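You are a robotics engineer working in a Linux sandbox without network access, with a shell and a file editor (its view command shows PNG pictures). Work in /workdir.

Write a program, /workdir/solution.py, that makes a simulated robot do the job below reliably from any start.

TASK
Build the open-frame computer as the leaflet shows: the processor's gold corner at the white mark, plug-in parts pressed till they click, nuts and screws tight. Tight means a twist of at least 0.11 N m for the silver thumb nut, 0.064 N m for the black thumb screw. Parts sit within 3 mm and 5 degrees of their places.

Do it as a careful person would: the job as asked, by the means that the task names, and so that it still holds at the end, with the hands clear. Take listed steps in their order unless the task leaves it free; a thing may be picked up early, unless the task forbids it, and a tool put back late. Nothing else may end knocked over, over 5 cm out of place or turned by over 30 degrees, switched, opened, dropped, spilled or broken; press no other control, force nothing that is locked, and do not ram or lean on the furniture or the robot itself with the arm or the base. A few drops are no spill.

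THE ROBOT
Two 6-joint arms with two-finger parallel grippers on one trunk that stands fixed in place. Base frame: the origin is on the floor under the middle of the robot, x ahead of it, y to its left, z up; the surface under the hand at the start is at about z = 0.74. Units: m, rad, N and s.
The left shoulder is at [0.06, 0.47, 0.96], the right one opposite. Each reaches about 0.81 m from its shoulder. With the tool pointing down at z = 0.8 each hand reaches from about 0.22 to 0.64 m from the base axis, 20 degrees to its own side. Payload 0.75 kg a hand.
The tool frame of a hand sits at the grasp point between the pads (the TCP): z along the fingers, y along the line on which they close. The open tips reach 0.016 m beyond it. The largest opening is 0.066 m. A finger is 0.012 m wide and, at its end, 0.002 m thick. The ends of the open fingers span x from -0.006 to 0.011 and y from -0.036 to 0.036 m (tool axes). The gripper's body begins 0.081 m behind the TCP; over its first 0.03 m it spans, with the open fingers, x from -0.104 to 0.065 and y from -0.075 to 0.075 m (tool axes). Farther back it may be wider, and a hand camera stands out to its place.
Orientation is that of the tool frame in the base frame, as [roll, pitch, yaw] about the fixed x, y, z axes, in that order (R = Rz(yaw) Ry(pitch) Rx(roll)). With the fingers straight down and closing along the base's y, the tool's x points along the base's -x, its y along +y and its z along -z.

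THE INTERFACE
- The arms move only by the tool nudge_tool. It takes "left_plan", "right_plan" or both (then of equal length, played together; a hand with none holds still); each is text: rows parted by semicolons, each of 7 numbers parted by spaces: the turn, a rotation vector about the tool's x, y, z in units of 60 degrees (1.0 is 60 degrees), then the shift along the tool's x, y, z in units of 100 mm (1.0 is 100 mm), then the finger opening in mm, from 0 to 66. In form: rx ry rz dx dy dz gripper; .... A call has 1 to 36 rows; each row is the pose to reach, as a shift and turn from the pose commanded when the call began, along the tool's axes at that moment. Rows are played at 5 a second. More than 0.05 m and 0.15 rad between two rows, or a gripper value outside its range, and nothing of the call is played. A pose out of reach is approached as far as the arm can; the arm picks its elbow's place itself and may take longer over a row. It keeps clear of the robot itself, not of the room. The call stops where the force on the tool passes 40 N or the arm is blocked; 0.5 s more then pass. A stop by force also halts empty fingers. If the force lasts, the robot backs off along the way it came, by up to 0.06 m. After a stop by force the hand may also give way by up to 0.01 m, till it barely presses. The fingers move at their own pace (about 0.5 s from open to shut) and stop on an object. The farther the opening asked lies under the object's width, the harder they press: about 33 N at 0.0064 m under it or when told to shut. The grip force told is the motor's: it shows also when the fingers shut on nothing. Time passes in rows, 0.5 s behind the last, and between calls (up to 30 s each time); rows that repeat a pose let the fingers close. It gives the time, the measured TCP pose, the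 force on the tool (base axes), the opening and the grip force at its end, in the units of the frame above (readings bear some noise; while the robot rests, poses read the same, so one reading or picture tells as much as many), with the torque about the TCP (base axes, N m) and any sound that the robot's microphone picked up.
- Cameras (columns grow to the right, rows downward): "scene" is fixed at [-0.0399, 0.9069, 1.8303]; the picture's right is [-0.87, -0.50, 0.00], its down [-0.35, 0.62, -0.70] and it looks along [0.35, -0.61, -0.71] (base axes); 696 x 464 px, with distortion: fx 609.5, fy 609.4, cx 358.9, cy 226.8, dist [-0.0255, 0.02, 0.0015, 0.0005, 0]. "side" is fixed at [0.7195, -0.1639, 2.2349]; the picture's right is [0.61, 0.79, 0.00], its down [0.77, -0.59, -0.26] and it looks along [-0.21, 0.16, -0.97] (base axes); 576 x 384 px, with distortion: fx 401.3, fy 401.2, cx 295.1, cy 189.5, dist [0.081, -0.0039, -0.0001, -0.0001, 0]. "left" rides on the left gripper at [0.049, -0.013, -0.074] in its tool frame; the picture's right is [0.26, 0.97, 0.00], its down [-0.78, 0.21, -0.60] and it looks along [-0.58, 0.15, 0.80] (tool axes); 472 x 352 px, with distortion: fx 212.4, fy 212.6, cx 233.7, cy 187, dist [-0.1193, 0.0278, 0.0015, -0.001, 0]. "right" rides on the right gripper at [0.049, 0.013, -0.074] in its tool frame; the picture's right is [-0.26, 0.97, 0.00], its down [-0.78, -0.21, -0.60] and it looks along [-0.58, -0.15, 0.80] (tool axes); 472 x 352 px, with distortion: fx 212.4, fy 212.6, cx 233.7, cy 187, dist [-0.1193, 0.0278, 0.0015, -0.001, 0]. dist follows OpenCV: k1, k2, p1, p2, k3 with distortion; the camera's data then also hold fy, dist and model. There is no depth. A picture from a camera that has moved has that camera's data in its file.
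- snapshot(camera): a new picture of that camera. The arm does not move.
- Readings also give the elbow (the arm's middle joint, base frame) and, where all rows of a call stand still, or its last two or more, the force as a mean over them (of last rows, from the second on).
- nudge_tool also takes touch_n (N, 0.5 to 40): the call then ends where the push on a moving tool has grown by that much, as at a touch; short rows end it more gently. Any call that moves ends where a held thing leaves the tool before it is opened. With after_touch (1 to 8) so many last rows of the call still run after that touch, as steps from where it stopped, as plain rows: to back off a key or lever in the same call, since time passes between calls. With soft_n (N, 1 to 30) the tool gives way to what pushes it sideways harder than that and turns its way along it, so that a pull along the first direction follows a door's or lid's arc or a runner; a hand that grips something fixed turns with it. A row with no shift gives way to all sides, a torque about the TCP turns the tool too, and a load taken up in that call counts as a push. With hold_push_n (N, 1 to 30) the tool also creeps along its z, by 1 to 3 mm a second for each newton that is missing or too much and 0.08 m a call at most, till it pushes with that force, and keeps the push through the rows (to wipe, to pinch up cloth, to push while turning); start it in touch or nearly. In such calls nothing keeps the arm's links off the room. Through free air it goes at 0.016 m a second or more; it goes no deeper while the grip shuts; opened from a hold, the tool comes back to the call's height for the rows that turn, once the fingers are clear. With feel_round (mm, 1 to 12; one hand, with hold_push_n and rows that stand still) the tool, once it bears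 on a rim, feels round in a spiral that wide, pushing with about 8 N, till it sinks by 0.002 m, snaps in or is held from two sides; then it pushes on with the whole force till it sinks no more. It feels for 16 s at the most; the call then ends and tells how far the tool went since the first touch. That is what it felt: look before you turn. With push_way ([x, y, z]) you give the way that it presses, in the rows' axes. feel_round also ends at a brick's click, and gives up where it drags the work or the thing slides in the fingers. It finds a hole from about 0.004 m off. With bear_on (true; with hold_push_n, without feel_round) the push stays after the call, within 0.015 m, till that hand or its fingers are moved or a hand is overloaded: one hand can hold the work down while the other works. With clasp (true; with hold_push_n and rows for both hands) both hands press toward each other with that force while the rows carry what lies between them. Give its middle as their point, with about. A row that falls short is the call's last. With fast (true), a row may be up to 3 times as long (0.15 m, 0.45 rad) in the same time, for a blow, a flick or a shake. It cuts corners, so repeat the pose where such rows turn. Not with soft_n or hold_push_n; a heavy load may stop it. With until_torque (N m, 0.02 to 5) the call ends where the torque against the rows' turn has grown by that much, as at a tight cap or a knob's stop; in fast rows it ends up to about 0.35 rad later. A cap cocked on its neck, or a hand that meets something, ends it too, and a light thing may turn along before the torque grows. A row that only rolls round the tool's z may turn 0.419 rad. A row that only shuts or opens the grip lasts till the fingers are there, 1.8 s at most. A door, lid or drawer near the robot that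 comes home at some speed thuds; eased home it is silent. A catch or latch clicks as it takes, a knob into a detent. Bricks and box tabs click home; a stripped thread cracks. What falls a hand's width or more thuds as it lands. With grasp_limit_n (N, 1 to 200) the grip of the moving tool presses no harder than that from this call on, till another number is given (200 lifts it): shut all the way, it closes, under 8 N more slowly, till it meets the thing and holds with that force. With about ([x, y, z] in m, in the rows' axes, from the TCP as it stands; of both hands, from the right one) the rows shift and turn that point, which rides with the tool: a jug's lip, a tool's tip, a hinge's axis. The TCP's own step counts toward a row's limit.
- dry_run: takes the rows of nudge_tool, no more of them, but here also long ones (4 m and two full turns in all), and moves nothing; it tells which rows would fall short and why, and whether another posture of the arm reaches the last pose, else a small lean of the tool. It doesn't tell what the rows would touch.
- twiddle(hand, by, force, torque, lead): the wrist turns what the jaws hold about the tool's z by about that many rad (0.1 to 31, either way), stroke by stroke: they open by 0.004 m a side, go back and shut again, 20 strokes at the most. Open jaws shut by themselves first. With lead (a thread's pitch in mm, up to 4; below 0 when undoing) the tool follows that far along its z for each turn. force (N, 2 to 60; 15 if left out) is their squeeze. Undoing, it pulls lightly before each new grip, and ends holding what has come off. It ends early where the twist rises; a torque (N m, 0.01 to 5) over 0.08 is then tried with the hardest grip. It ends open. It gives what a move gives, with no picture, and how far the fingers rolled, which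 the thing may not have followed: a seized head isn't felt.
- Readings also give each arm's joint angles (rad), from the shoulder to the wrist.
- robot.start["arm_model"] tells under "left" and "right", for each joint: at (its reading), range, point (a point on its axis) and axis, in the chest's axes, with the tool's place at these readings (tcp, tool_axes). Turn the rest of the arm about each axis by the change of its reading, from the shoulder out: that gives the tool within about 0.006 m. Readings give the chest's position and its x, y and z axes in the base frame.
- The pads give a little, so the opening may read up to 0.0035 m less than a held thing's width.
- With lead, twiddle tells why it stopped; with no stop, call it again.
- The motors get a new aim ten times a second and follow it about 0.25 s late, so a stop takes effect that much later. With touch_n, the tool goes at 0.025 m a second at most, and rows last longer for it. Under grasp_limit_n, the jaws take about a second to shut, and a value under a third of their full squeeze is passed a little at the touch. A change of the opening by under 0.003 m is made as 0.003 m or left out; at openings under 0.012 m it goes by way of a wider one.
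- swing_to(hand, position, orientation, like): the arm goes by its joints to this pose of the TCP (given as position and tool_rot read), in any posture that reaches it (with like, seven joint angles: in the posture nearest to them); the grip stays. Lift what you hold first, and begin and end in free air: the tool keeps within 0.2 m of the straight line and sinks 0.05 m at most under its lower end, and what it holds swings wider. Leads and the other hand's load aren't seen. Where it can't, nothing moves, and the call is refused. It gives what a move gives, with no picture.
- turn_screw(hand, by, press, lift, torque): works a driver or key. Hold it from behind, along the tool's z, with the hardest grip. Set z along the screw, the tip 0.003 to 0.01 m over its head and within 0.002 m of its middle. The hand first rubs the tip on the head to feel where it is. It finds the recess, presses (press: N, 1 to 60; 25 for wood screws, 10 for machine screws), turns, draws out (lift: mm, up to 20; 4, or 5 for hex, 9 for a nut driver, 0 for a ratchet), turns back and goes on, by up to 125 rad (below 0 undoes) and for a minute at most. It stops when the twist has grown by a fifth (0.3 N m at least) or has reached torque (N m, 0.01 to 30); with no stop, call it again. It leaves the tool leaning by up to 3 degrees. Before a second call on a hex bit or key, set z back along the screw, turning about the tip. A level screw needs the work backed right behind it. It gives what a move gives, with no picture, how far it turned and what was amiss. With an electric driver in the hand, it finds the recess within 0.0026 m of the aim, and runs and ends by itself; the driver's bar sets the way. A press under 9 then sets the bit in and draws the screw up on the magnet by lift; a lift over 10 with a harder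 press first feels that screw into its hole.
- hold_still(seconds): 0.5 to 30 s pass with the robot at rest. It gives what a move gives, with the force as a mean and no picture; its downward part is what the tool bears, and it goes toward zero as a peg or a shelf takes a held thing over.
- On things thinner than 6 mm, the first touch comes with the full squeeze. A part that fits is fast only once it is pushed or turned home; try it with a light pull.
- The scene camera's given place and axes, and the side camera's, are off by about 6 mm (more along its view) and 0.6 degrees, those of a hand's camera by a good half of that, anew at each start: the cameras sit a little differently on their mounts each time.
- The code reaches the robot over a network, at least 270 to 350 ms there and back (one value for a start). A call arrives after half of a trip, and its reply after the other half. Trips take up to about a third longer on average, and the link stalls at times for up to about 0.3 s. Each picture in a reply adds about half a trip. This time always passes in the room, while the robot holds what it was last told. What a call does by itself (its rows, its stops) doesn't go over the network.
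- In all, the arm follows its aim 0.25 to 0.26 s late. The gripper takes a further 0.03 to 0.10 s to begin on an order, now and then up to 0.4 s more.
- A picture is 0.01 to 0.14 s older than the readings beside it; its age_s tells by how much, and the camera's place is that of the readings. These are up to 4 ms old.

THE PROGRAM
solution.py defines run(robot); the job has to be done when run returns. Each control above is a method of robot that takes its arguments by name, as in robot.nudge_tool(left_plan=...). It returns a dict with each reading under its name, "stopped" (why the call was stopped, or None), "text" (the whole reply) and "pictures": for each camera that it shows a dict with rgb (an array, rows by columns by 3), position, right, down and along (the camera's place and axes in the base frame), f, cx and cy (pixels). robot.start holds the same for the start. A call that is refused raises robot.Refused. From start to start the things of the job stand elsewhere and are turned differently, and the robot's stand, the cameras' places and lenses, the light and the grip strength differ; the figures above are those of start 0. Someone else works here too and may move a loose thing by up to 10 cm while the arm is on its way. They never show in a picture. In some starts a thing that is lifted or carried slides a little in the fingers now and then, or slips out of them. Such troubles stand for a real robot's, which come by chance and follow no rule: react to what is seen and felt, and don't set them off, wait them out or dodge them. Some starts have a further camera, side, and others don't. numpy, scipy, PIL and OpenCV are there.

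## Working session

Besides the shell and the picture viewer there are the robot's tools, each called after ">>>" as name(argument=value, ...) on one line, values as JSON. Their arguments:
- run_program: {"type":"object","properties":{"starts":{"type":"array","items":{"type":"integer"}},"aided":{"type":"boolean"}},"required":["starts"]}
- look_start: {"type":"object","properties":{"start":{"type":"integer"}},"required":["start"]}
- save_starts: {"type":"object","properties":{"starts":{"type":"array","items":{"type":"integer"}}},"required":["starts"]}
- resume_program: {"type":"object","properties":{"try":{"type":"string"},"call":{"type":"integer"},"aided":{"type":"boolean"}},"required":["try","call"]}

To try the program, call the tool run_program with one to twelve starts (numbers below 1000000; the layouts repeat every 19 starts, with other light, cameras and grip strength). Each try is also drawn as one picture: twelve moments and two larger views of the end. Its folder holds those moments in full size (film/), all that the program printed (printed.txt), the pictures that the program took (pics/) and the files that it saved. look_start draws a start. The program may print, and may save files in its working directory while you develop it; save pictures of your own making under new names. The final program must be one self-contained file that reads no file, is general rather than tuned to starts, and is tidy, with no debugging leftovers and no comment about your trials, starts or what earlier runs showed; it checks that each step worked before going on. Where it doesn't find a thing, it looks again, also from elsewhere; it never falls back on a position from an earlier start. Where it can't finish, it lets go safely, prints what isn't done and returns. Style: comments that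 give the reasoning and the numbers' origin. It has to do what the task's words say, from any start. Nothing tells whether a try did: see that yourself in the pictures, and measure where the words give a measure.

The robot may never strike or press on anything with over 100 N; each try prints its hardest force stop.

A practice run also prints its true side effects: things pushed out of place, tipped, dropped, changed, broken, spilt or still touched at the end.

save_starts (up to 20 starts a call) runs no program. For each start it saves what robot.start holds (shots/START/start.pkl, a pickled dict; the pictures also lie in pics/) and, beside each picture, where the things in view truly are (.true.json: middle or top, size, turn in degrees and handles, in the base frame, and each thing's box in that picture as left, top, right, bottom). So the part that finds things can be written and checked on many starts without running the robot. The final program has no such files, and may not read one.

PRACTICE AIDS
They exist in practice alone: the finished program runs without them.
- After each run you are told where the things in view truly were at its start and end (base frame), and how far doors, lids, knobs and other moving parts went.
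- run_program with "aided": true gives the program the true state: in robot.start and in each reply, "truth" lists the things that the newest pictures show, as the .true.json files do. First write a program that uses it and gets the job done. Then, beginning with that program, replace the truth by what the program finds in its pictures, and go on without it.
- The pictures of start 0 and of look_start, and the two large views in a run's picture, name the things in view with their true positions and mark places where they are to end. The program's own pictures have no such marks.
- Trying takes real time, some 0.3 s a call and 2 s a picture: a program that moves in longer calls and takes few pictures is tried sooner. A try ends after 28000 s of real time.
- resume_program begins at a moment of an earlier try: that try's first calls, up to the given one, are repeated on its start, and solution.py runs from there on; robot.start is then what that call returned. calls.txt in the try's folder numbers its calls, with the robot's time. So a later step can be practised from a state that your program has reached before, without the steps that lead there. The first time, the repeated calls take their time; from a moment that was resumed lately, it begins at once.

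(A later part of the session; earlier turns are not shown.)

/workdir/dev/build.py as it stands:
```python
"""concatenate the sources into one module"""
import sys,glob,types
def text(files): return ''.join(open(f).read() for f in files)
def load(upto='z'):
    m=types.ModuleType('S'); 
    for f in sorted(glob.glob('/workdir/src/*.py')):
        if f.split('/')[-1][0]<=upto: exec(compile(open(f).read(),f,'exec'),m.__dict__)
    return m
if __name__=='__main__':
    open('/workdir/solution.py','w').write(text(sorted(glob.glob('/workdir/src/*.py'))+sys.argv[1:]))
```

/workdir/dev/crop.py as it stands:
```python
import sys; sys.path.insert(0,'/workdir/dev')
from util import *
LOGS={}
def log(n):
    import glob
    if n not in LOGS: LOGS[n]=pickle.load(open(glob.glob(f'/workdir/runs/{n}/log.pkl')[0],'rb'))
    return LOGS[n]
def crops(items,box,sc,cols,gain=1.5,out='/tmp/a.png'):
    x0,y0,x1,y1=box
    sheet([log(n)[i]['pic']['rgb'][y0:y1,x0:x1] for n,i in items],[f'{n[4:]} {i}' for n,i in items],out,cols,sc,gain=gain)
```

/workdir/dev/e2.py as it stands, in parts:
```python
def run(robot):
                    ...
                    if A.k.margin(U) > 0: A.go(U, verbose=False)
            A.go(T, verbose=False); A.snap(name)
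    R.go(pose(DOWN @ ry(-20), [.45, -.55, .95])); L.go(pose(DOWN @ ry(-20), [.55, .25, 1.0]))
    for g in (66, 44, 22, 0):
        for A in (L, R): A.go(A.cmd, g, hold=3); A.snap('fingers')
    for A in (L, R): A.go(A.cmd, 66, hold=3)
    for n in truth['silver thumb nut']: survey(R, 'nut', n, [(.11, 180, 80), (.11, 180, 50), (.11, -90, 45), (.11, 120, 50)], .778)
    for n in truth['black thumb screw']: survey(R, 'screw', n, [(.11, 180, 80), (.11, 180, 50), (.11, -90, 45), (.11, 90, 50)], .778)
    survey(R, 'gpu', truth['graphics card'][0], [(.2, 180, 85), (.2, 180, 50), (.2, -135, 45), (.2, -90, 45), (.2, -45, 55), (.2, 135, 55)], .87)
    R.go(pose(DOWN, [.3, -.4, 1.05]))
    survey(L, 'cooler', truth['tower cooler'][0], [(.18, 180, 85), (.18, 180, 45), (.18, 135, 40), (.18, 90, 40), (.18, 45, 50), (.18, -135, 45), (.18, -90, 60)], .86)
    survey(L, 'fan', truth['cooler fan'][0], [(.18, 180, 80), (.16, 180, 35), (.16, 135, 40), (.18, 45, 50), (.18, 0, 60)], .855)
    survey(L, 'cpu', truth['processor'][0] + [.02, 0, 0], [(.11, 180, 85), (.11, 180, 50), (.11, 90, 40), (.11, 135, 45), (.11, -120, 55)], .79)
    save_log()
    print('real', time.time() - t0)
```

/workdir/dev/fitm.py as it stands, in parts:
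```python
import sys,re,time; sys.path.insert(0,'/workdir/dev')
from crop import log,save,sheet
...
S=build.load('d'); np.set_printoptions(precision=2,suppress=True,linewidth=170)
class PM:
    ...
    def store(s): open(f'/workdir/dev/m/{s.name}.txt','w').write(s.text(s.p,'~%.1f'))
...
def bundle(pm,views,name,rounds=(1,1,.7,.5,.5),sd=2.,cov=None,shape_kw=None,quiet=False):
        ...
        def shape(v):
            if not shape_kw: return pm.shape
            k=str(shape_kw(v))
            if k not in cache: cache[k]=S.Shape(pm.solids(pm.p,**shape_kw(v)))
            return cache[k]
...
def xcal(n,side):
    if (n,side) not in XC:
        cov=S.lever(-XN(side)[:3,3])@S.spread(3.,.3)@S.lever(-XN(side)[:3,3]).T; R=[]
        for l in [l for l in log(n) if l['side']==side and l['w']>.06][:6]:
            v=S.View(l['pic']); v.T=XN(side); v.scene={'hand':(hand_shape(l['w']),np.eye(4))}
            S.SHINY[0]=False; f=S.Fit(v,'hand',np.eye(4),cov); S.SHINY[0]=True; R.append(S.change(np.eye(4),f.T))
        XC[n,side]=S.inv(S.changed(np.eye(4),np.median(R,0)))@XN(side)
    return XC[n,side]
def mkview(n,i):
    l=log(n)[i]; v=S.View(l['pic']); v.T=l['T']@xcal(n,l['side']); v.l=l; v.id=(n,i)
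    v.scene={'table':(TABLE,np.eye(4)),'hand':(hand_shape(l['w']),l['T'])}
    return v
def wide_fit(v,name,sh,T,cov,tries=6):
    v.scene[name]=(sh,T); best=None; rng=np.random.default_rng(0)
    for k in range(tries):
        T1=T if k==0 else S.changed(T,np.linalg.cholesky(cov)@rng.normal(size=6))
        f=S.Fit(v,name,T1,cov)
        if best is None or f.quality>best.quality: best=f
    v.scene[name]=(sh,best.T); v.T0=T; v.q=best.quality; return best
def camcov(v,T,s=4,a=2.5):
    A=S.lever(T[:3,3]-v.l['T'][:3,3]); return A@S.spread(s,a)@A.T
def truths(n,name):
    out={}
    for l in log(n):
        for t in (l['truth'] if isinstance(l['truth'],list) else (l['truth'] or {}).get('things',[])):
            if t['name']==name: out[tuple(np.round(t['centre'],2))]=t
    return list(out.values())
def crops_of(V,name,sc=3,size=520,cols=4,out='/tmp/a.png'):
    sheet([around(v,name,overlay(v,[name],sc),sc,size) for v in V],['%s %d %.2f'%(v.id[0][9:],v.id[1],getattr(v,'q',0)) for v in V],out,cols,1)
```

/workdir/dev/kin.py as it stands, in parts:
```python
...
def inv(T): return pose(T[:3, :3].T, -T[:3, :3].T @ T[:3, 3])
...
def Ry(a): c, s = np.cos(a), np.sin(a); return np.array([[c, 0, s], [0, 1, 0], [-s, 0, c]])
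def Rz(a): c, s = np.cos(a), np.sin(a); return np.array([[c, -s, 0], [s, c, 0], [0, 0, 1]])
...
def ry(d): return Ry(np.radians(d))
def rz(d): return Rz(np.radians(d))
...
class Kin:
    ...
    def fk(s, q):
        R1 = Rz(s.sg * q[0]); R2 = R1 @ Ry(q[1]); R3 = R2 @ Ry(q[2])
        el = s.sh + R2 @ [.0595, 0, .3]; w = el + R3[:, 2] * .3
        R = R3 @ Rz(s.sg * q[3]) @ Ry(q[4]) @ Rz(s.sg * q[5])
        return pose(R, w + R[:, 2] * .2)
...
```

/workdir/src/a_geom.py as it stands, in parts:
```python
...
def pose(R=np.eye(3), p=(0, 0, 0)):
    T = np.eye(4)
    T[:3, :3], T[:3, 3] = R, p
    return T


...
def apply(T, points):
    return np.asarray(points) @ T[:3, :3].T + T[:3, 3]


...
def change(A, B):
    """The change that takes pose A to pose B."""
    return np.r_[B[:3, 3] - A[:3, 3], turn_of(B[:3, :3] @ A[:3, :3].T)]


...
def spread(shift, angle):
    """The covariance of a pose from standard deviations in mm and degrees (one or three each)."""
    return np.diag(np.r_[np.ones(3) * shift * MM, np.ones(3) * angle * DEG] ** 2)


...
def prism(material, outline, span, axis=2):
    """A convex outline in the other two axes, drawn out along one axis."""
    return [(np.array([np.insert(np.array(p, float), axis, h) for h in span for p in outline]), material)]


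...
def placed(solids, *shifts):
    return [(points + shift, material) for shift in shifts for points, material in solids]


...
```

View /tmp/a.png

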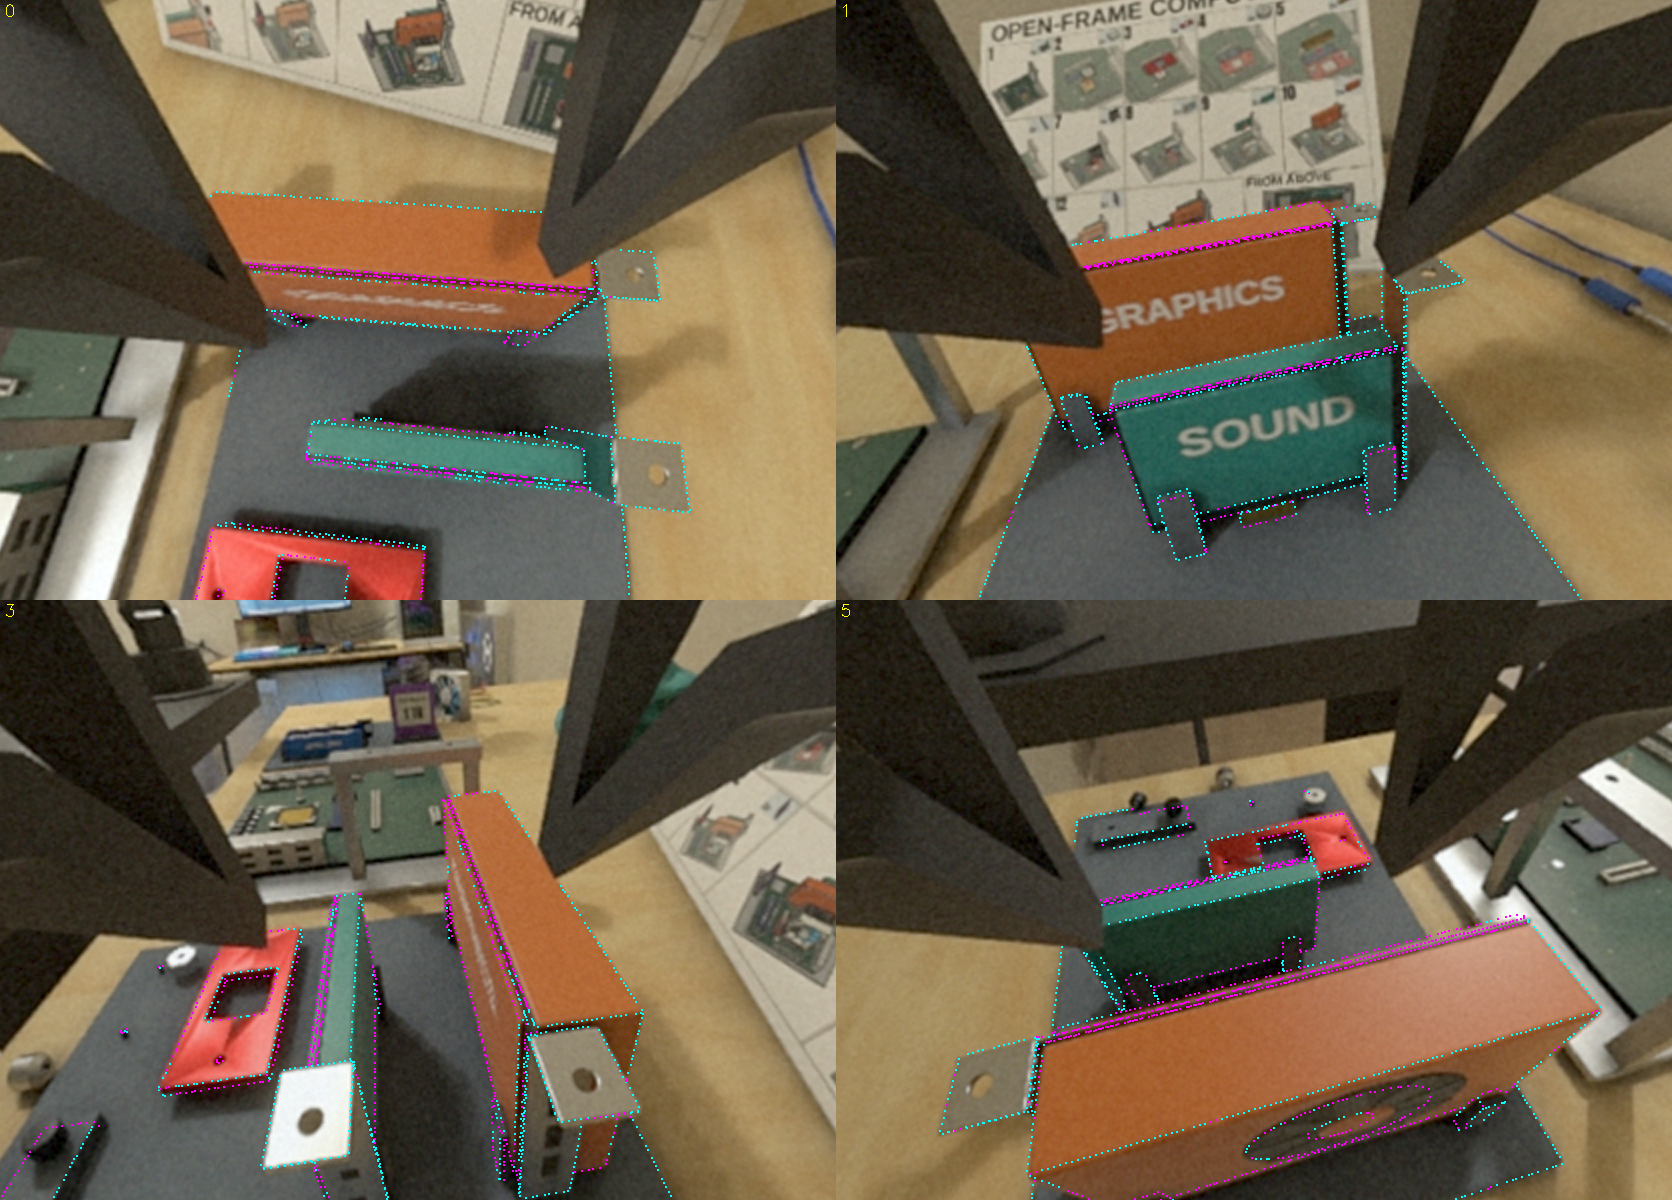

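View /tmp/b.png

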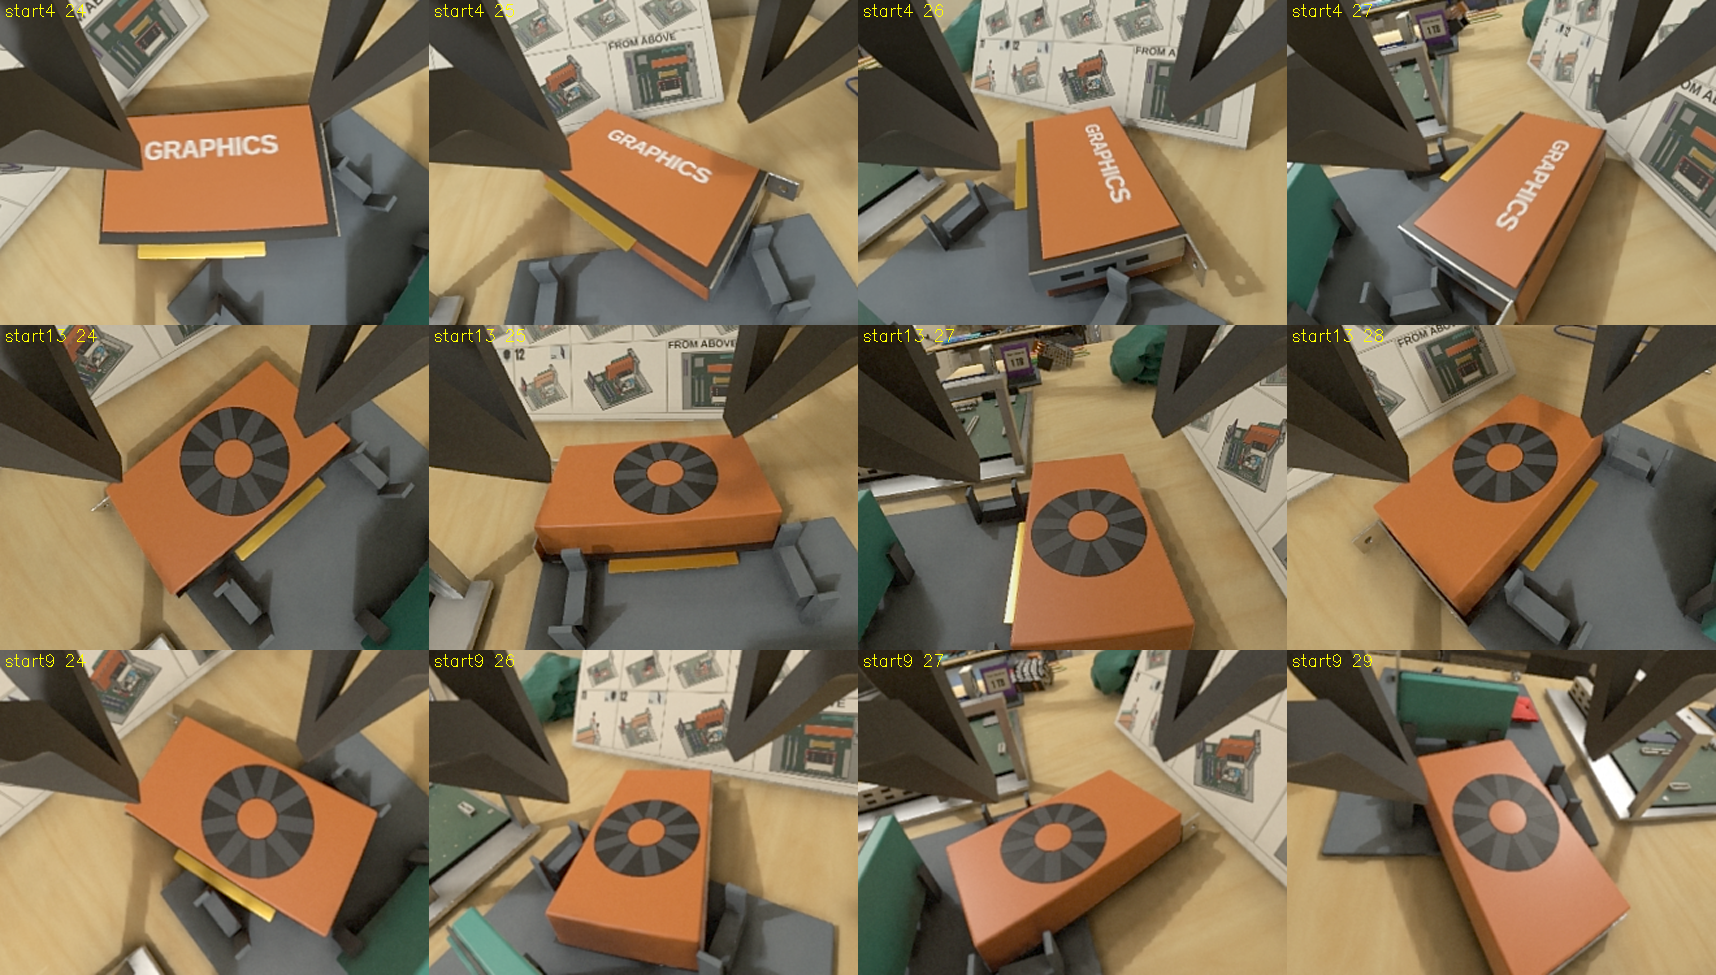

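```bash
cd /workdir; export OMP_NUM_THREADS=1; cat > dev/m/gpu.txt <<'E'
(tab(TH) + box('orange', (~-2.9, -0.8), (~-91.6, ~72), (~17, ~105)) + box('black', 0.8, (TH + TY, GE), (GZ, 106)) + box('orange', (0.8, GF), (~-94.7, GE), (~14, ~106)) + box('gold', 0.85, CL, (0, GZ))
  + rod('grey', (FY, FZ), ~38, (30, GF + 0.1), axis=0, sides=24) + rod('orange', (FY, FZ), ~13.5, (30, GF + 0.3), axis=0))
#
def tab(y): return placed(box('metal', (TX0, TX1), (~-11.2, TY), (104.5, 106)) + rod('black', (8.0, 0), 2.7, (104.4, 106.1), sides=12) + box('metal', (TX0, TX1), (TY, TY + 1), (~9.0, 106)), (0, y, 0))
TX0, TX1, TY, TH = ~-1.8, ~18.4, ~11.5, ~-108.6
GE, GF, GZ, CL, FY, FZ = ~73, ~33.2, ~9.5, ~44.3, ~-3, ~58
E
cat > dev/m/fan.txt <<'E'
ring('white', ~43, 46, 12.5) + rod('white', (0, 46), ~16, (~-11, 12.5), axis=0) + rod('sky', (0, 46), 42, (~-6, ~6), axis=0) + placed(rod('black', (0, 0), ~2.2, (-12.6, 12.6), axis=0, sides=8), *[(0, j * H, 46 + k * H) for j in (-1, 1) for k in (-1, 1)])
#
H = ~40.5
def ring(m, r, a, t, n=24):
    w = np.arange(n + 1) * 2 * np.pi / n
    d = np.c_[np.cos(w), np.sin(w)]
    inner, outer = d * r + (0, a), d / np.abs(d).max(1, keepdims=True) * a + (0, a)
    return sum((prism(m, [*inner[k:k + 2], *outer[k:k + 2]], (-t, t), axis=0) for k in range(n)), [])
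E
cat > /tmp/t1.py <<'E'
import sys; sys.path.insert(0,'/workdir/dev')
from fitm import *
pm=PM('gpu'); V=[]
c=np.array([15.2,-23.4,53])*1e-3
for n in ('005_start4','005_start13','005_start9','004_start10'):
    t=truths(n,'graphics card')[0]; print(t)
    R=S.rz(t['yaw']+90)@S.ry(t['tilt']*(1 if n=='005_start4' else -1)); T=S.pose(R,np.array(t['centre'])-R@c)
    for i,l in enumerate(log(n)):
        if l['tag'] not in('gpu','cards'): continue
        v=mkview(n,i); f=wide_fit(v,'o',pm.shape,T,camcov(v,T,5,3),8); print(i,'%.2f'%f.quality,S.change(T,f.T)*[1e3,1e3,1e3,57,57,57])
        if f.quality>.17: V.append(v)
bundle(pm,V,'o',rounds=(1.5,1,1,.7,.7,.5,.5),cov=S.spread(15,6),sd=3.)
pm.store(); crops_of([V[k] for k in (0,2,5,6,10,12)],'o',2,560,3)
pm=PM('fan'); V=[]
for n in ('005_start4','005_start13','005_start9'):
    t=truths(n,'cooler fan')[0]
    R=S.rz(t['yaw']+90); T=S.pose(R,np.array(t['centre'])-R@[0,0,.046])
    for i,l in enumerate(log(n)):
        if l['tag'] not in('fan',): continue
        v=mkview(n,i); f=wide_fit(v,'o',pm.shape,T,camcov(v,T,5,3),8); print(i,'%.2f'%f.quality,S.change(T,f.T)*[1e3,1e3,1e3,57,57,57])
        if f.quality>.17: V.append(v)
bundle(pm,V,'o',cov=S.spread(15,6),sd=3.)
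pm.store(); crops_of([V[k] for k in (1,3,4,6)],'o',2.5,420,4,'/tmp/b.png')
E
python3 /tmp/t1.py
```

```text
{'name': 'graphics card', 'centre': [0.594, -0.293, 0.763], 'size': [0.193, 0.037, 0.106], 'yaw': -134.0, 'tilt': 92, 'foot_top_z': [0.74, 0.786]}
24 0.30 [ 0.78 -2.37 -5.53 -3.82 -1.65  1.31]
25 0.44 [ 2.28  2.15 -2.33 -2.54 -0.42  2.08]
26 0.33 [-1.89 -1.07 -5.93 -3.86 -0.24  1.6 ]
27 0.29 [-4.18 -1.09 -8.48 -1.99 -0.22  1.15]
28 0.42 [ 1.11  0.15  1.22 -1.9   0.2   2.15]
{'name': 'graphics card', 'centre': [0.591, -0.262, 0.762], 'size': [0.193, 0.037, 0.106], 'yaw': 87.0, 'tilt': 94, 'foot_top_z': [0.74, 0.785]}
24 0.20 [-0.98 -5.65 -2.35 -5.41 -0.83 -3.12]
25 0.33 [ 4.9   3.31  3.04 -1.08 -1.85 -0.21]
26 0.27 [-1.34 -4.43 -6.98 -2.14 -0.34 -0.34]
27 0.25 [ -2.32  -4.22 -12.76  -3.87  -0.16  -2.01]
28 0.33 [ 7.48  1.94  3.85 -1.56 -2.7  -0.66]
{'name': 'graphics card', 'centre': [0.572, -0.27, 0.764], 'size': [0.193, 0.037, 0.106], 'yaw': 19.0, 'tilt': 91, 'foot_top_z': [0.739, 0.789]}
24 0.18 [ -4.48 -13.23  -6.45  -6.24   1.29   4.07]
25 0.32 [ 0.86 -6.91 -8.09 -4.6   3.69  4.93]
26 0.33 [ -6.42   1.97 -14.36  -4.97   1.86   5.3 ]
27 0.30 [-10.62  -2.73 -12.11  -3.21  -0.33   4.15]
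28 0.26 [-9.81 -9.36 -8.54 -4.76  0.28  4.8 ]
29 0.21 [10.5  -2.53  1.   -3.96 -6.2   4.46]
{'name': 'graphics card', 'centre': [0.517, -0.299, 0.8], 'size': [0.193, 0.037, 0.106], 'yaw': -90.0, 'tilt': 0, 'foot_top_z': [0.747, 0.853]}
14 0.23 [  4.4  -10.    -4.51  -3.07  -0.17   0.28]
15 0.16 [-0.4   4.93  1.37 -0.78  0.27  2.22]
16 0.24 [-0.47 -4.34 -5.77 -1.88 -0.21  1.22]
17 0.29 [-2.49 -6.67 -6.56 -2.39 -0.65  1.06]
18 0.17 [-5.18 -6.17 -6.15 -1.46  2.01  0.95]
19 0.16 [ 7.01 -6.5  -3.01 -2.83 -2.86  1.36]
20 0.14 [ 8.89 -8.47 -3.33 -3.2  -3.49  1.42]
s 1.5 q 0.346 dp 2.18 | s 1 q 0.314 dp 0.51 | s 1 q 0.314 dp 0.26 | s 0.7 q 0.307 dp 0.32 | s 0.7 q 0.312 dp 0.21 | s 0.5 q 0.326 dp 0.53 | s 0.5 q 0.331 dp 0.35 | 
(tab(TH) + box('orange', (-2.3, -0.8), (-90.6, 75.0), (16.3, 105.1)) + box('black', 0.8, (TH + TY, GE), (GZ, 106)) + box('orange', (0.8, GF), (-94.8, GE), (12.6, 106.0)) + box('gold', 0.85, CL, (0, GZ))
  + rod('grey', (FY, FZ), 39.9, (30, GF + 0.1), axis=0, sides=24) + rod('orange', (FY, FZ), 15.6, (30, GF + 0.3), axis=0))
#
def tab(y): return placed(box('metal', (TX0, TX1), (-9.8, TY), (104.5, 106)) + rod('black', (8.0, 0), 2.7, (104.4, 106.1), sides=12) + box('metal', (TX0, TX1), (TY, TY + 1), (7.7, 106)), (0, y, 0))
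TX0, TX1, TY, TH = -1.9, 19.0, 13.3, -110.0?
GE, GF, GZ, CL, FY, FZ = 75.5, 33.9, 8.6, 45.5, -1.2, 59.6

36 0.29 [-4.99  2.6   2.32  0.99  1.45  1.35]
37 0.24 [-2.38  4.17 -2.23 -0.85  0.56  1.19]
38 0.22 [-2.99  3.06 -2.92 -0.53  0.62  0.97]
39 0.19 [-1.44 -0.01  0.52  0.3   0.31  0.76]
40 0.20 [-2.72  1.7   1.53  0.84  1.74  0.55]
35 0.31 [-1.03 -8.64  2.99 -2.57  0.03  0.5 ]
36 0.25 [-8.35 -3.77 -2.29 -1.78  0.94  0.84]
37 0.23 [-2.52 -0.96  3.37 -0.62 -0.58  1.72]
38 0.19 [ 6.95 -5.8   1.49 -1.91 -1.7   0.68]
39 0.22 [ 2.6  -9.78 -0.22 -2.44 -0.55  0.53]
36 0.25 [ 1.28 -4.77  1.04 -0.63 -0.8   4.21]
37 0.26 [-10.46 -10.25  -3.21  -4.68   1.04   2.42]
38 0.23 [-7.42 -9.65 -0.24 -3.97  0.68  2.31]
39 0.18 [ 5.03 -0.32 -1.26  0.93 -0.94  3.44]
40 0.18 [ 2.25 -3.6  -1.68  0.42 -0.25  3.38]
s 1 q 0.222 dp 1.05 | s 1 q 0.229 dp 1.48 | s 0.7 q 0.243 dp 0.56 | s 0.5 q 0.254 dp 0.17 | s 0.5 q 0.254 dp 0.20 | 
ring('white', 43.1, 46, 12.5) + rod('white', (0, 46), 16.9, (-11.3, 12.5), axis=0) + rod('sky', (0, 46), 42, (-6.2, 2.5), axis=0) + placed(rod('black', (0, 0), 1.8, (-12.6, 12.6), axis=0, sides=8), *[(0, j * H, 46 + k * H) for j in (-1, 1) for k in (-1, 1)])
#
H = 41.0
def ring(m, r, a, t, n=24):
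    w = np.arange(n + 1) * 2 * np.pi / n
    d = np.c_[np.cos(w), np.sin(w)]
    inner, outer = d * r + (0, a), d / np.abs(d).max(1, keepdims=True) * a + (0, a)
    return sum((prism(m, [*inner[k:k + 2], *outer[k:k + 2]], (-t, t), axis=0) for k in range(n)), [])
```

View /tmp/a.png

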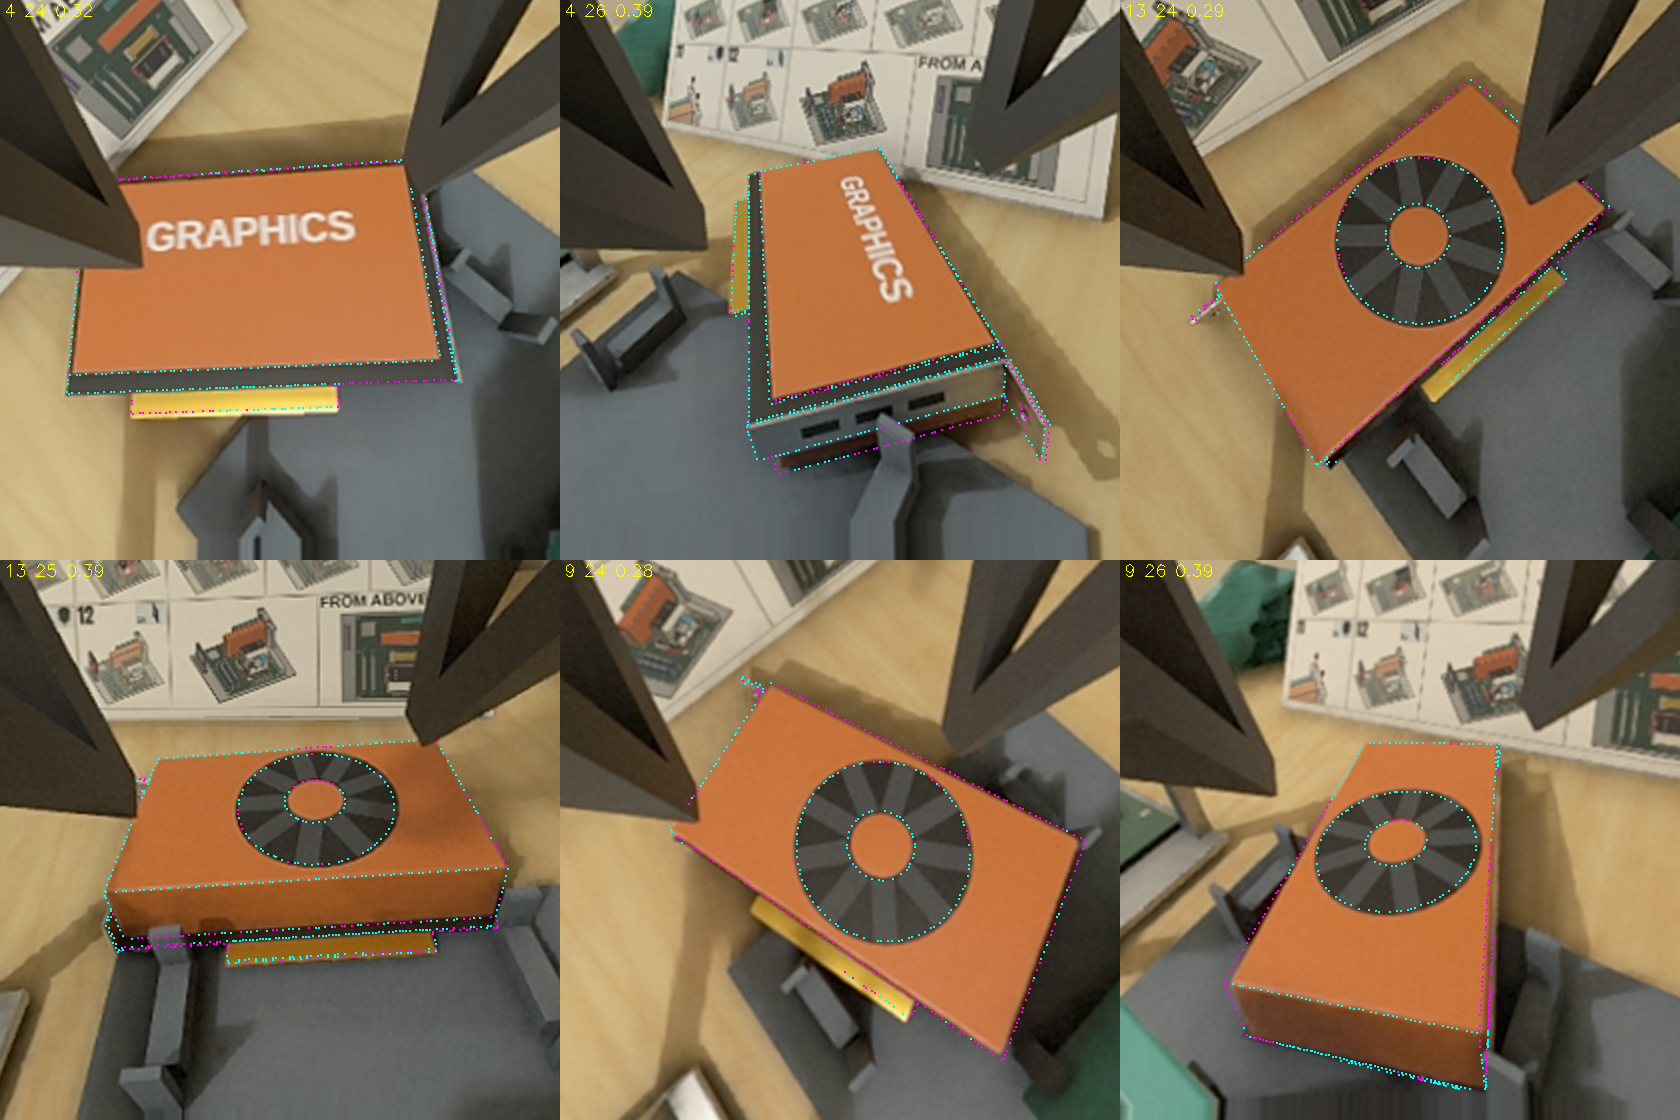

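View /tmp/b.png

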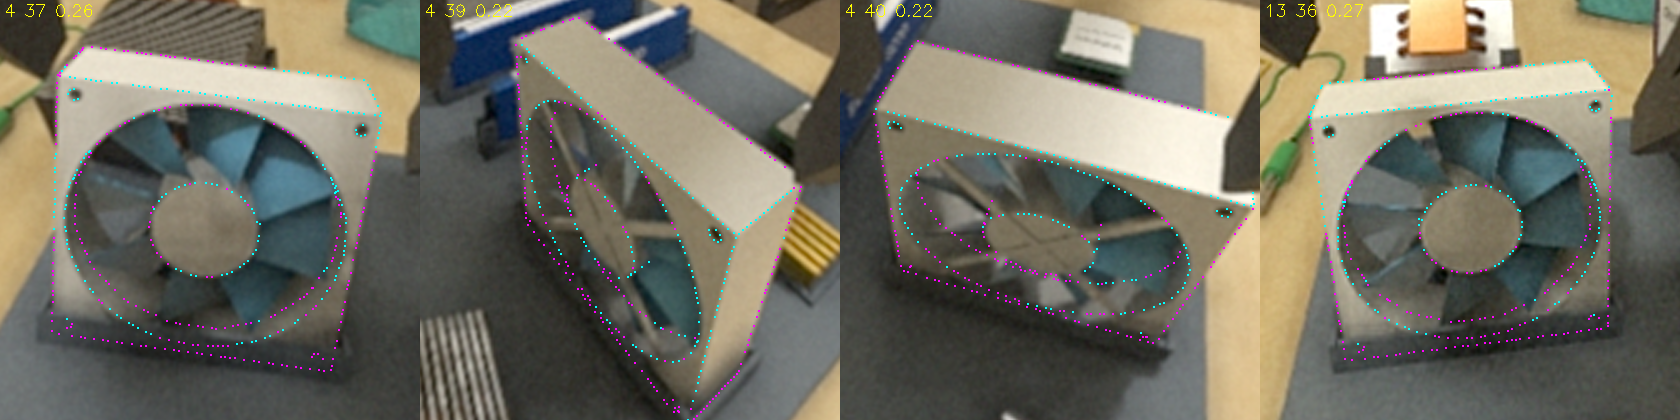

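```bash
cd /workdir; export OMP_NUM_THREADS=1; python3 - <<'E'
import sys; sys.path.insert(0,'dev')
from crop import *
crops([(n,i) for n in ('005_start4','005_start13','005_start9') for i in range(8,24)],(195,72,275,152),2.6,8)
from fitm import truths
for n in ('005_start4','005_start13','005_start9'): print(n,[(t['centre'],t['yaw'],t['tilt']) for k in ('silver thumb nut','black thumb screw') for t in truths(n,k)])
E
```

```text
005_start4 [([0.267, -0.209, 0.753], -107.0, 0), ([0.253, -0.286, 0.748], -5.0, 14), ([0.222, -0.322, 0.747], 136.0, 90), ([0.248, -0.4, 0.747], 149.0, 90)]
005_start13 [([0.292, -0.215, 0.753], -90.0, 0), ([0.247, -0.255, 0.747], -137.0, 0), ([0.263, -0.304, 0.753], 63.0, 90), ([0.345, -0.397, 0.753], 46.0, 90), ([0.384, -0.357, 0.753], 79.0, 90), ([0.388, -0.337, 0.753], -101.0, 90)]
005_start9 [([0.243, -0.197, 0.749], -87.0, 90), ([0.294, -0.281, 0.753], 134.0, 0), ([0.269, -0.331, 0.753], 61.0, 90), ([0.328, -0.4, 0.753], 13.0, 90), ([0.336, -0.338, 0.753], -8.0, 88), ([0.337, -0.333, 0.753], -5.0, 90)]
```

View /tmp/a.png

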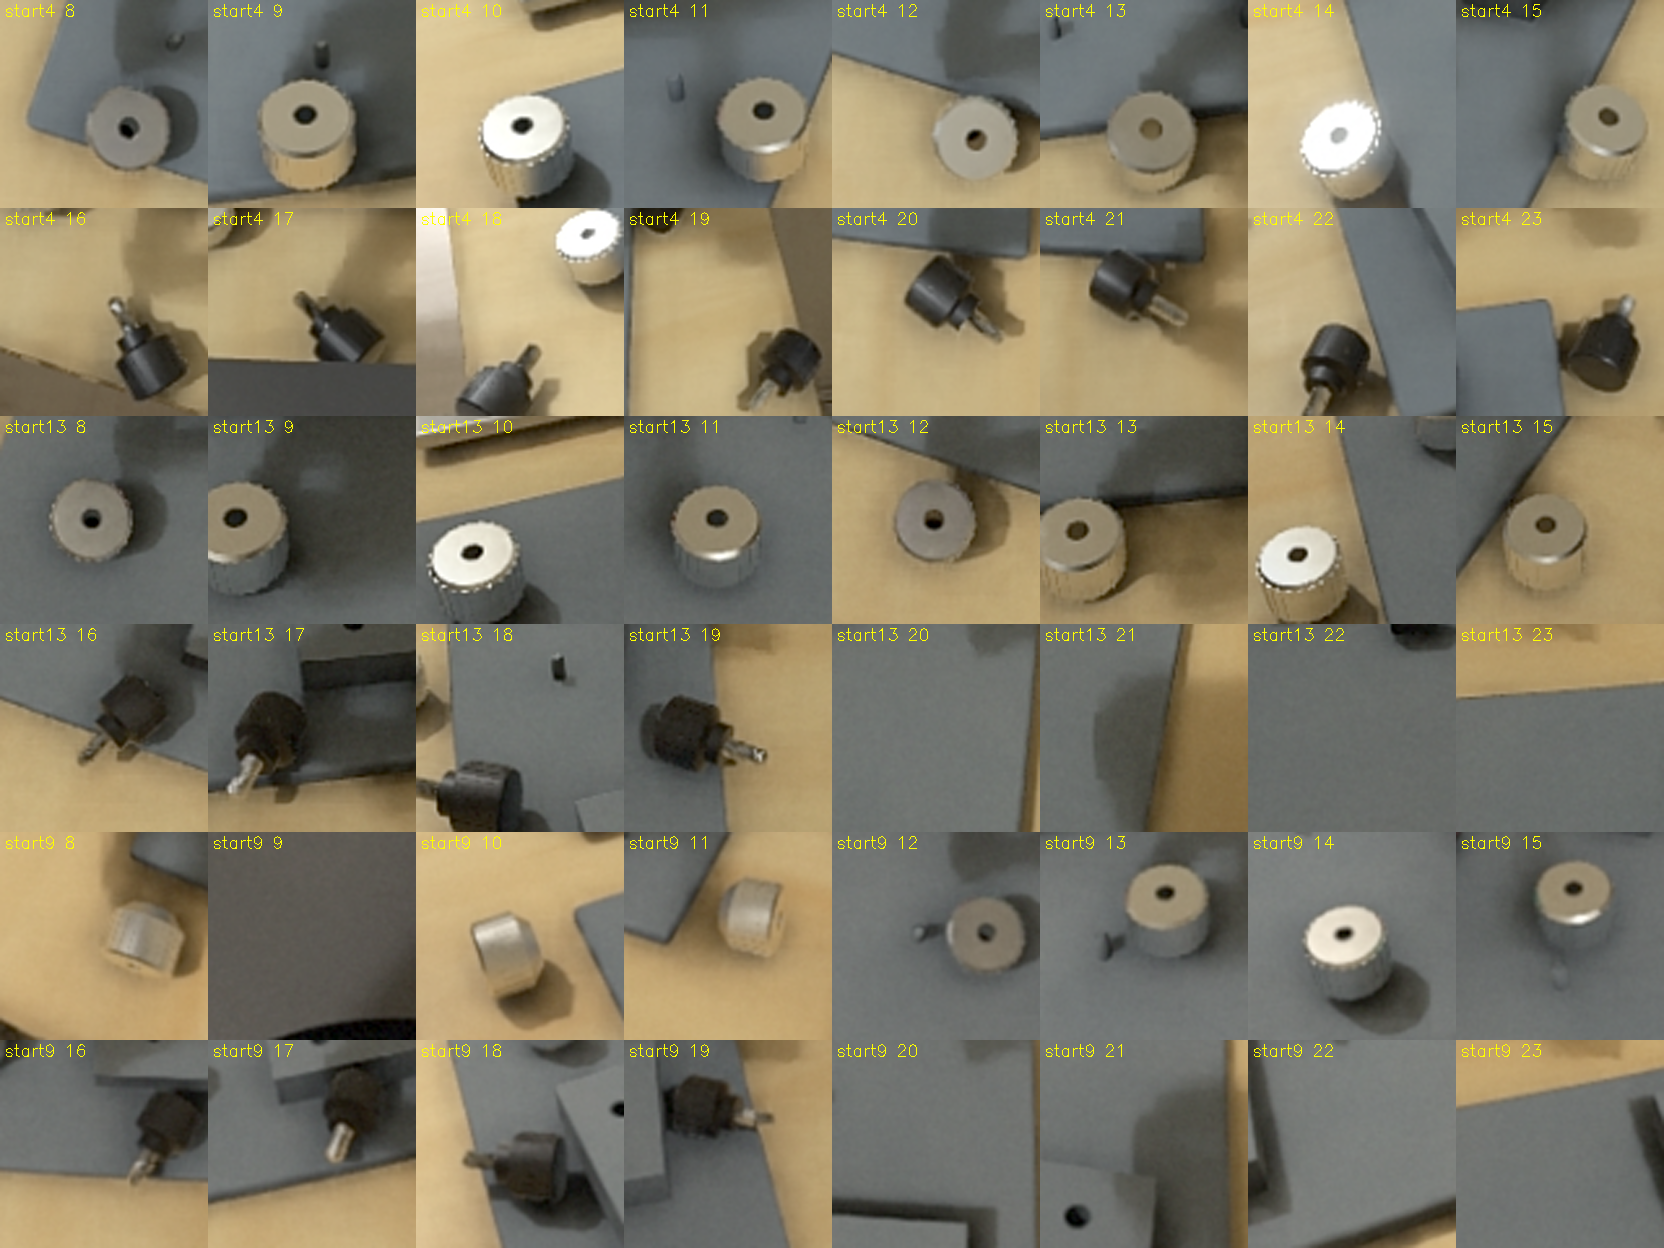

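```bash
cd /workdir; export OMP_NUM_THREADS=1; cat > /tmp/t2.py <<'E'
import sys; sys.path.insert(0,'/workdir/dev')
from fitm import *
from kin import Kin,Rz,Ry
from scipy.optimize import least_squares
fr=pickle.load(open('/tmp/fr.pkl','rb')); print(type(fr),len(fr))
n='004_start10'; L=log(n)
ids=list(range(14))+list(range(41,46))
obs=[]
fr=list(fr.values()) if isinstance(fr,dict) else fr
for i,T in zip(ids,fr): obs.append((i,0,T))
for i,T in zip(range(24,41),pickle.load(open('/tmp/lt.pkl','rb'))): obs.append((i,1,T))
for i,T in zip(range(14,24),pickle.load(open('/tmp/rt.pkl','rb'))): obs.append((i,2,T))
O=[S.at(355,-12.5,740),S.at(412,320,740),S.at(412,-300,740)]
def axes(side,q):
    k=Kin(side); sg=k.sg
    R1=Rz(sg*q[0]); R2=R1@Ry(q[1]); R3=R2@Ry(q[2]); el=k.sh+R2@[.0595,0,.3]; w=el+R3[:,2]*.3
    R4=R3@Rz(sg*q[3]); R5=R4@Ry(q[4])
    return np.array([k.sh,k.sh,el,w,w,w]),np.array([[0,0,sg],R1[:,1],R1[:,1],sg*R3[:,2],R4[:,1],sg*R5[:,2]])
def grav(side,q):
    P,A=axes(side,q); T=Kin(side).fk(q)
    ms=[(.8,(P[1]+P[2])/2,1),(.7,(P[2]+P[3])/2,2),(.7,S.apply(T,[-.01,0,-.11]),5)]
    return np.array([sum(m*np.cross(c-P[j],[0,0,-9.81])@A[j] for m,c,k in ms if k>=j) for j in range(6)])
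for side in ('left','right'):
    ob=sorted([o for o in obs if L[o[0]]['side']==side],key=lambda o:o[0]); k=Kin(side); Xc=xcal(n,side)
    rows=[]
    for i,j,T in ob:
        l=L[i]; H=O[j]@S.inv(T)@l['T']  # true hand
        P,A=axes(side,l['q']); J=np.vstack([np.cross(A,l['T'][:3,3]-P).T,A.T])
        d=S.change(l['T'],H); dq=np.linalg.solve(J,d)
        print(i,j,'d',d*[1e3,1e3,1e3,57.3,57.3,57.3],'dq',dq*57.3,'g',grav(side,l['q'])[1:])
E
python3 /tmp/t2.py
```

```text
<class 'tuple'> 2
24 1 d [ 3.52  3.13  2.01  2.27 -0.54 -3.98] dq [ 0.77  0.56 -1.18 -2.73  1.12 -2.39] g [ 4.95  2.93 -0.01 -0.01  0.  ]
25 1 d [-2.41 -0.32 -0.55  2.93 -0.65 -4.34] dq [ 1.61 -0.06 -0.24 -3.17  0.5  -1.16] g [ 2.73  2.91 -0.14  0.17 -0.  ]
26 1 d [-0.3   1.6  -0.44  2.2   0.12 -4.51] dq [ 1.    0.74 -1.41 -2.78  1.56 -1.91] g [ 4.33  2.75 -0.24 -0.07  0.  ]
27 1 d [ 4.57  1.26  2.58  3.12 -0.81 -3.87] dq [ 0.87  0.79 -1.16 -2.92  1.41 -2.25] g [ 4.35  2.9   0.18  0.02 -0.  ]
28 1 d [-2.92  1.34  0.52  2.16 -1.   -2.85] dq [ 1.01 -1.16  1.82 -2.66 -1.15 -1.53] g [ 6.98  3.   -0.03 -0.06  0.  ]
29 1 d [-0.51 -3.91 -1.53  2.63  0.25 -5.21] dq [ 1.06  0.87 -1.91 -3.97  1.93 -0.86] g [ 4.44  2.7  -0.28  0.01  0.  ]
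30 1 d [-2.07  0.16 -2.02  1.95  0.01 -4.25] dq [ 0.88  0.68 -1.43 -2.67  1.6  -1.85] g [ 6.18  2.76 -0.33 -0.14  0.  ]
31 1 d [ 0.92  1.67 -0.01  2.32  0.33 -3.59] dq [ 0.95  1.29 -2.59 -2.86  2.23 -1.9 ] g [ 7.16  2.86 -0.18 -0.2   0.  ]
32 1 d [-11.32  -1.03   3.69   3.3   -0.54  -4.03] dq [ 2.09 -1.84  2.86 -3.46  0.07 -0.36] g [ 5.18  2.83  0.28  0.02 -0.  ]
33 1 d [-13.32   0.22  -1.68   2.82  -0.63  -3.29] dq [ 1.8  -2.45  4.77 -2.98 -1.59 -1.23] g [ 7.3   3.06 -0.01 -0.01  0.  ]
34 1 d [-2.71 -1.68 -1.5   2.81 -1.26 -4.24] dq [ 1.11 -0.02 -0.01 -2.91  0.13 -1.75] g [ 5.22  2.92 -0.13  0.22 -0.  ]
35 1 d [ 3.42 -1.34  3.07  3.74 -1.02 -3.69] dq [ 1.1   0.81 -1.14 -3.35  1.37 -2.05] g [6.24 2.94 0.27 0.01 0.  ]
36 1 d [ 1.92  2.53  1.18  2.05 -0.84 -4.41] dq [ 0.97  0.21 -0.56 -3.01  0.85 -1.89] g [ 5.79  2.56 -0.01 -0.06  0.  ]
37 1 d [-4.82 -0.44 -2.05  1.28 -0.96 -5.01] dq [ 0.84  0.24 -0.48 -2.63  0.89 -2.08] g [ 4.45  2.14 -0.24 -0.13  0.  ]
38 1 d [-4.12 -3.73 -0.74  1.73 -1.02 -5.07] dq [ 0.86  0.1  -0.43 -3.74  0.71 -0.91] g [ 3.64  2.08 -0.11  0.03  0.01]
39 1 d [ 1.88 -1.75  2.44  2.88 -1.39 -4.67] dq [ 0.96  0.12 -0.43 -3.09  1.08 -1.89] g [ 3.9   2.23  0.12  0.11 -0.  ]
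40 1 d [ 4.44 -0.89  3.03  3.02 -0.74 -4.34] dq [ 0.88  0.61 -1.12 -2.78  1.71 -2.18] g [ 4.61  2.28  0.18 -0.04  0.  ]Traceback (most recent call last):
  File "/tmp/t2.py", line 27, in <module>
    l=L[i]; H=O[j]@S.inv(T)@l['T']  # true hand
                   ~~~~~^^^
  File "/workdir/src/a_geom.py", line 60, in inv
    return pose(T[:3, :3].T, -T[:3, :3].T @ T[:3, 3])
                ~^^^^^^^^
IndexError: too many indices for array: array is 1-dimensional, but 2 were indexed
```

```bash
cd /workdir; export OMP_NUM_THREADS=1; python3 - <<'E'
import re
t=open('/tmp/t2.py').read()
t=t.replace("fr=list(fr.values()) if isinstance(fr,dict) else fr","fr=[x for x in fr if len(x)==19 and np.shape(x[0])==(4,4)][0]")
t=t.replace("for side in ('left','right'):","for side in ('left','right'):").replace("        print(i,j,'d'","        if j!=1: print(i,j,'d'")
open('/tmp/t2.py','w').write(t)
E
python3 /tmp/t2.py; python3 -c "
import pickle;d=pickle.load(open('/workdir/shots/10/start.pkl','rb'));print(d['arm_model']['right']);print(d['text'][:2500])"
```

```text
<class 'tuple'> 2
{'at': [0.88994, 0.1974, 0.0, 1.41075, -0.00122, 1.55509, 0.88506], 'range': [[-3.05433, 3.05433], [-1.81514, 1.22173], [0.0, 0.0], [0.03491, 3.10669], [-3.05433, 3.05433], [-1.8326, 2.19911], [-3.05433, 3.05433]], 'point': [[0.06, -0.47, -0.048], [0.06, -0.47, 0.0], [0.06, -0.47, 0.0], [0.1338, -0.3789, 0.2825], [0.2596, -0.2236, 0.275], [0.3225, -0.146, 0.2713], [0.3212, -0.1478, 0.1665]], 'axis': [[0.0, 0.0, 1.0], [-0.777, 0.6294, 0.0], [0.0, 0.0, 0.0], [-0.777, 0.6294, 0.0], [0.629, 0.7765, -0.0374], [-0.7771, 0.6294, -0.0011], [-0.0128, -0.0176, -0.9998]], 'slides': [False, False, False, False, False, False, False], 'tcp': [0.32, -0.1495, 0.0716], 'tool_axes': [[-0.9999, -0.004, 0.012], [-0.0042, 0.9998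, -0.0175], [-0.012, -0.0176, -0.9998]]}
t: 0.0
left_position: [0.3446, 0.0766, 1.0088]
left_tool_rot: [3.124, -0.012, 3.136]
left_contact_force: [0.7, 0.1, 0.3]
left_wrist_torque: [0.01, 0.0, 0.0]
left_width: 0.066
left_grasp_force: 0.0
left_joint angles: [0.944, 0.475, 0.0, 1.068, 0.0, 1.621, 0.939]
left_elbow: [0.1709, 0.3161, 1.2002]
right_position: [0.3198, -0.1494, 1.0316]
right_tool_rot: [-3.124, -0.012, -3.138]
right_contact_force: [-1.0, -0.8, 1.0]
right_wrist_torque: [-0.02, -0.01, 0.01]
right_width: 0.066
right_grasp_force: 0.0
right_joint angles: [0.89, 0.197, 0.0, 1.41, -0.002, 1.555, 0.885]
right_elbow: [0.1338, -0.379, 1.2419]
chest position: [0.0, 0.0, 0.96]
chest axes: [[1.0, 0.0, 0.0], [0.0, 1.0, 0.0], [0.0, 0.0, 1.0]]Traceback (most recent call last):
    result = a.shape
             ^^^^^^^
AttributeError: 'tuple' object has no attribute 'shape'

During handling of the above exception, another exception occurred:

Traceback (most recent call last):
  File "/tmp/t2.py", line 9, in <module>
    fr=[x for x in fr if len(x)==19 and np.shape(x[0])==(4,4)][0]
                                        ~~~~~~~~^^^^^^
ValueError: setting an array element with a sequence. The requested array has an inhomogeneous shape after 1 dimensions. The detected shape was (2,) + inhomogeneous part.
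```

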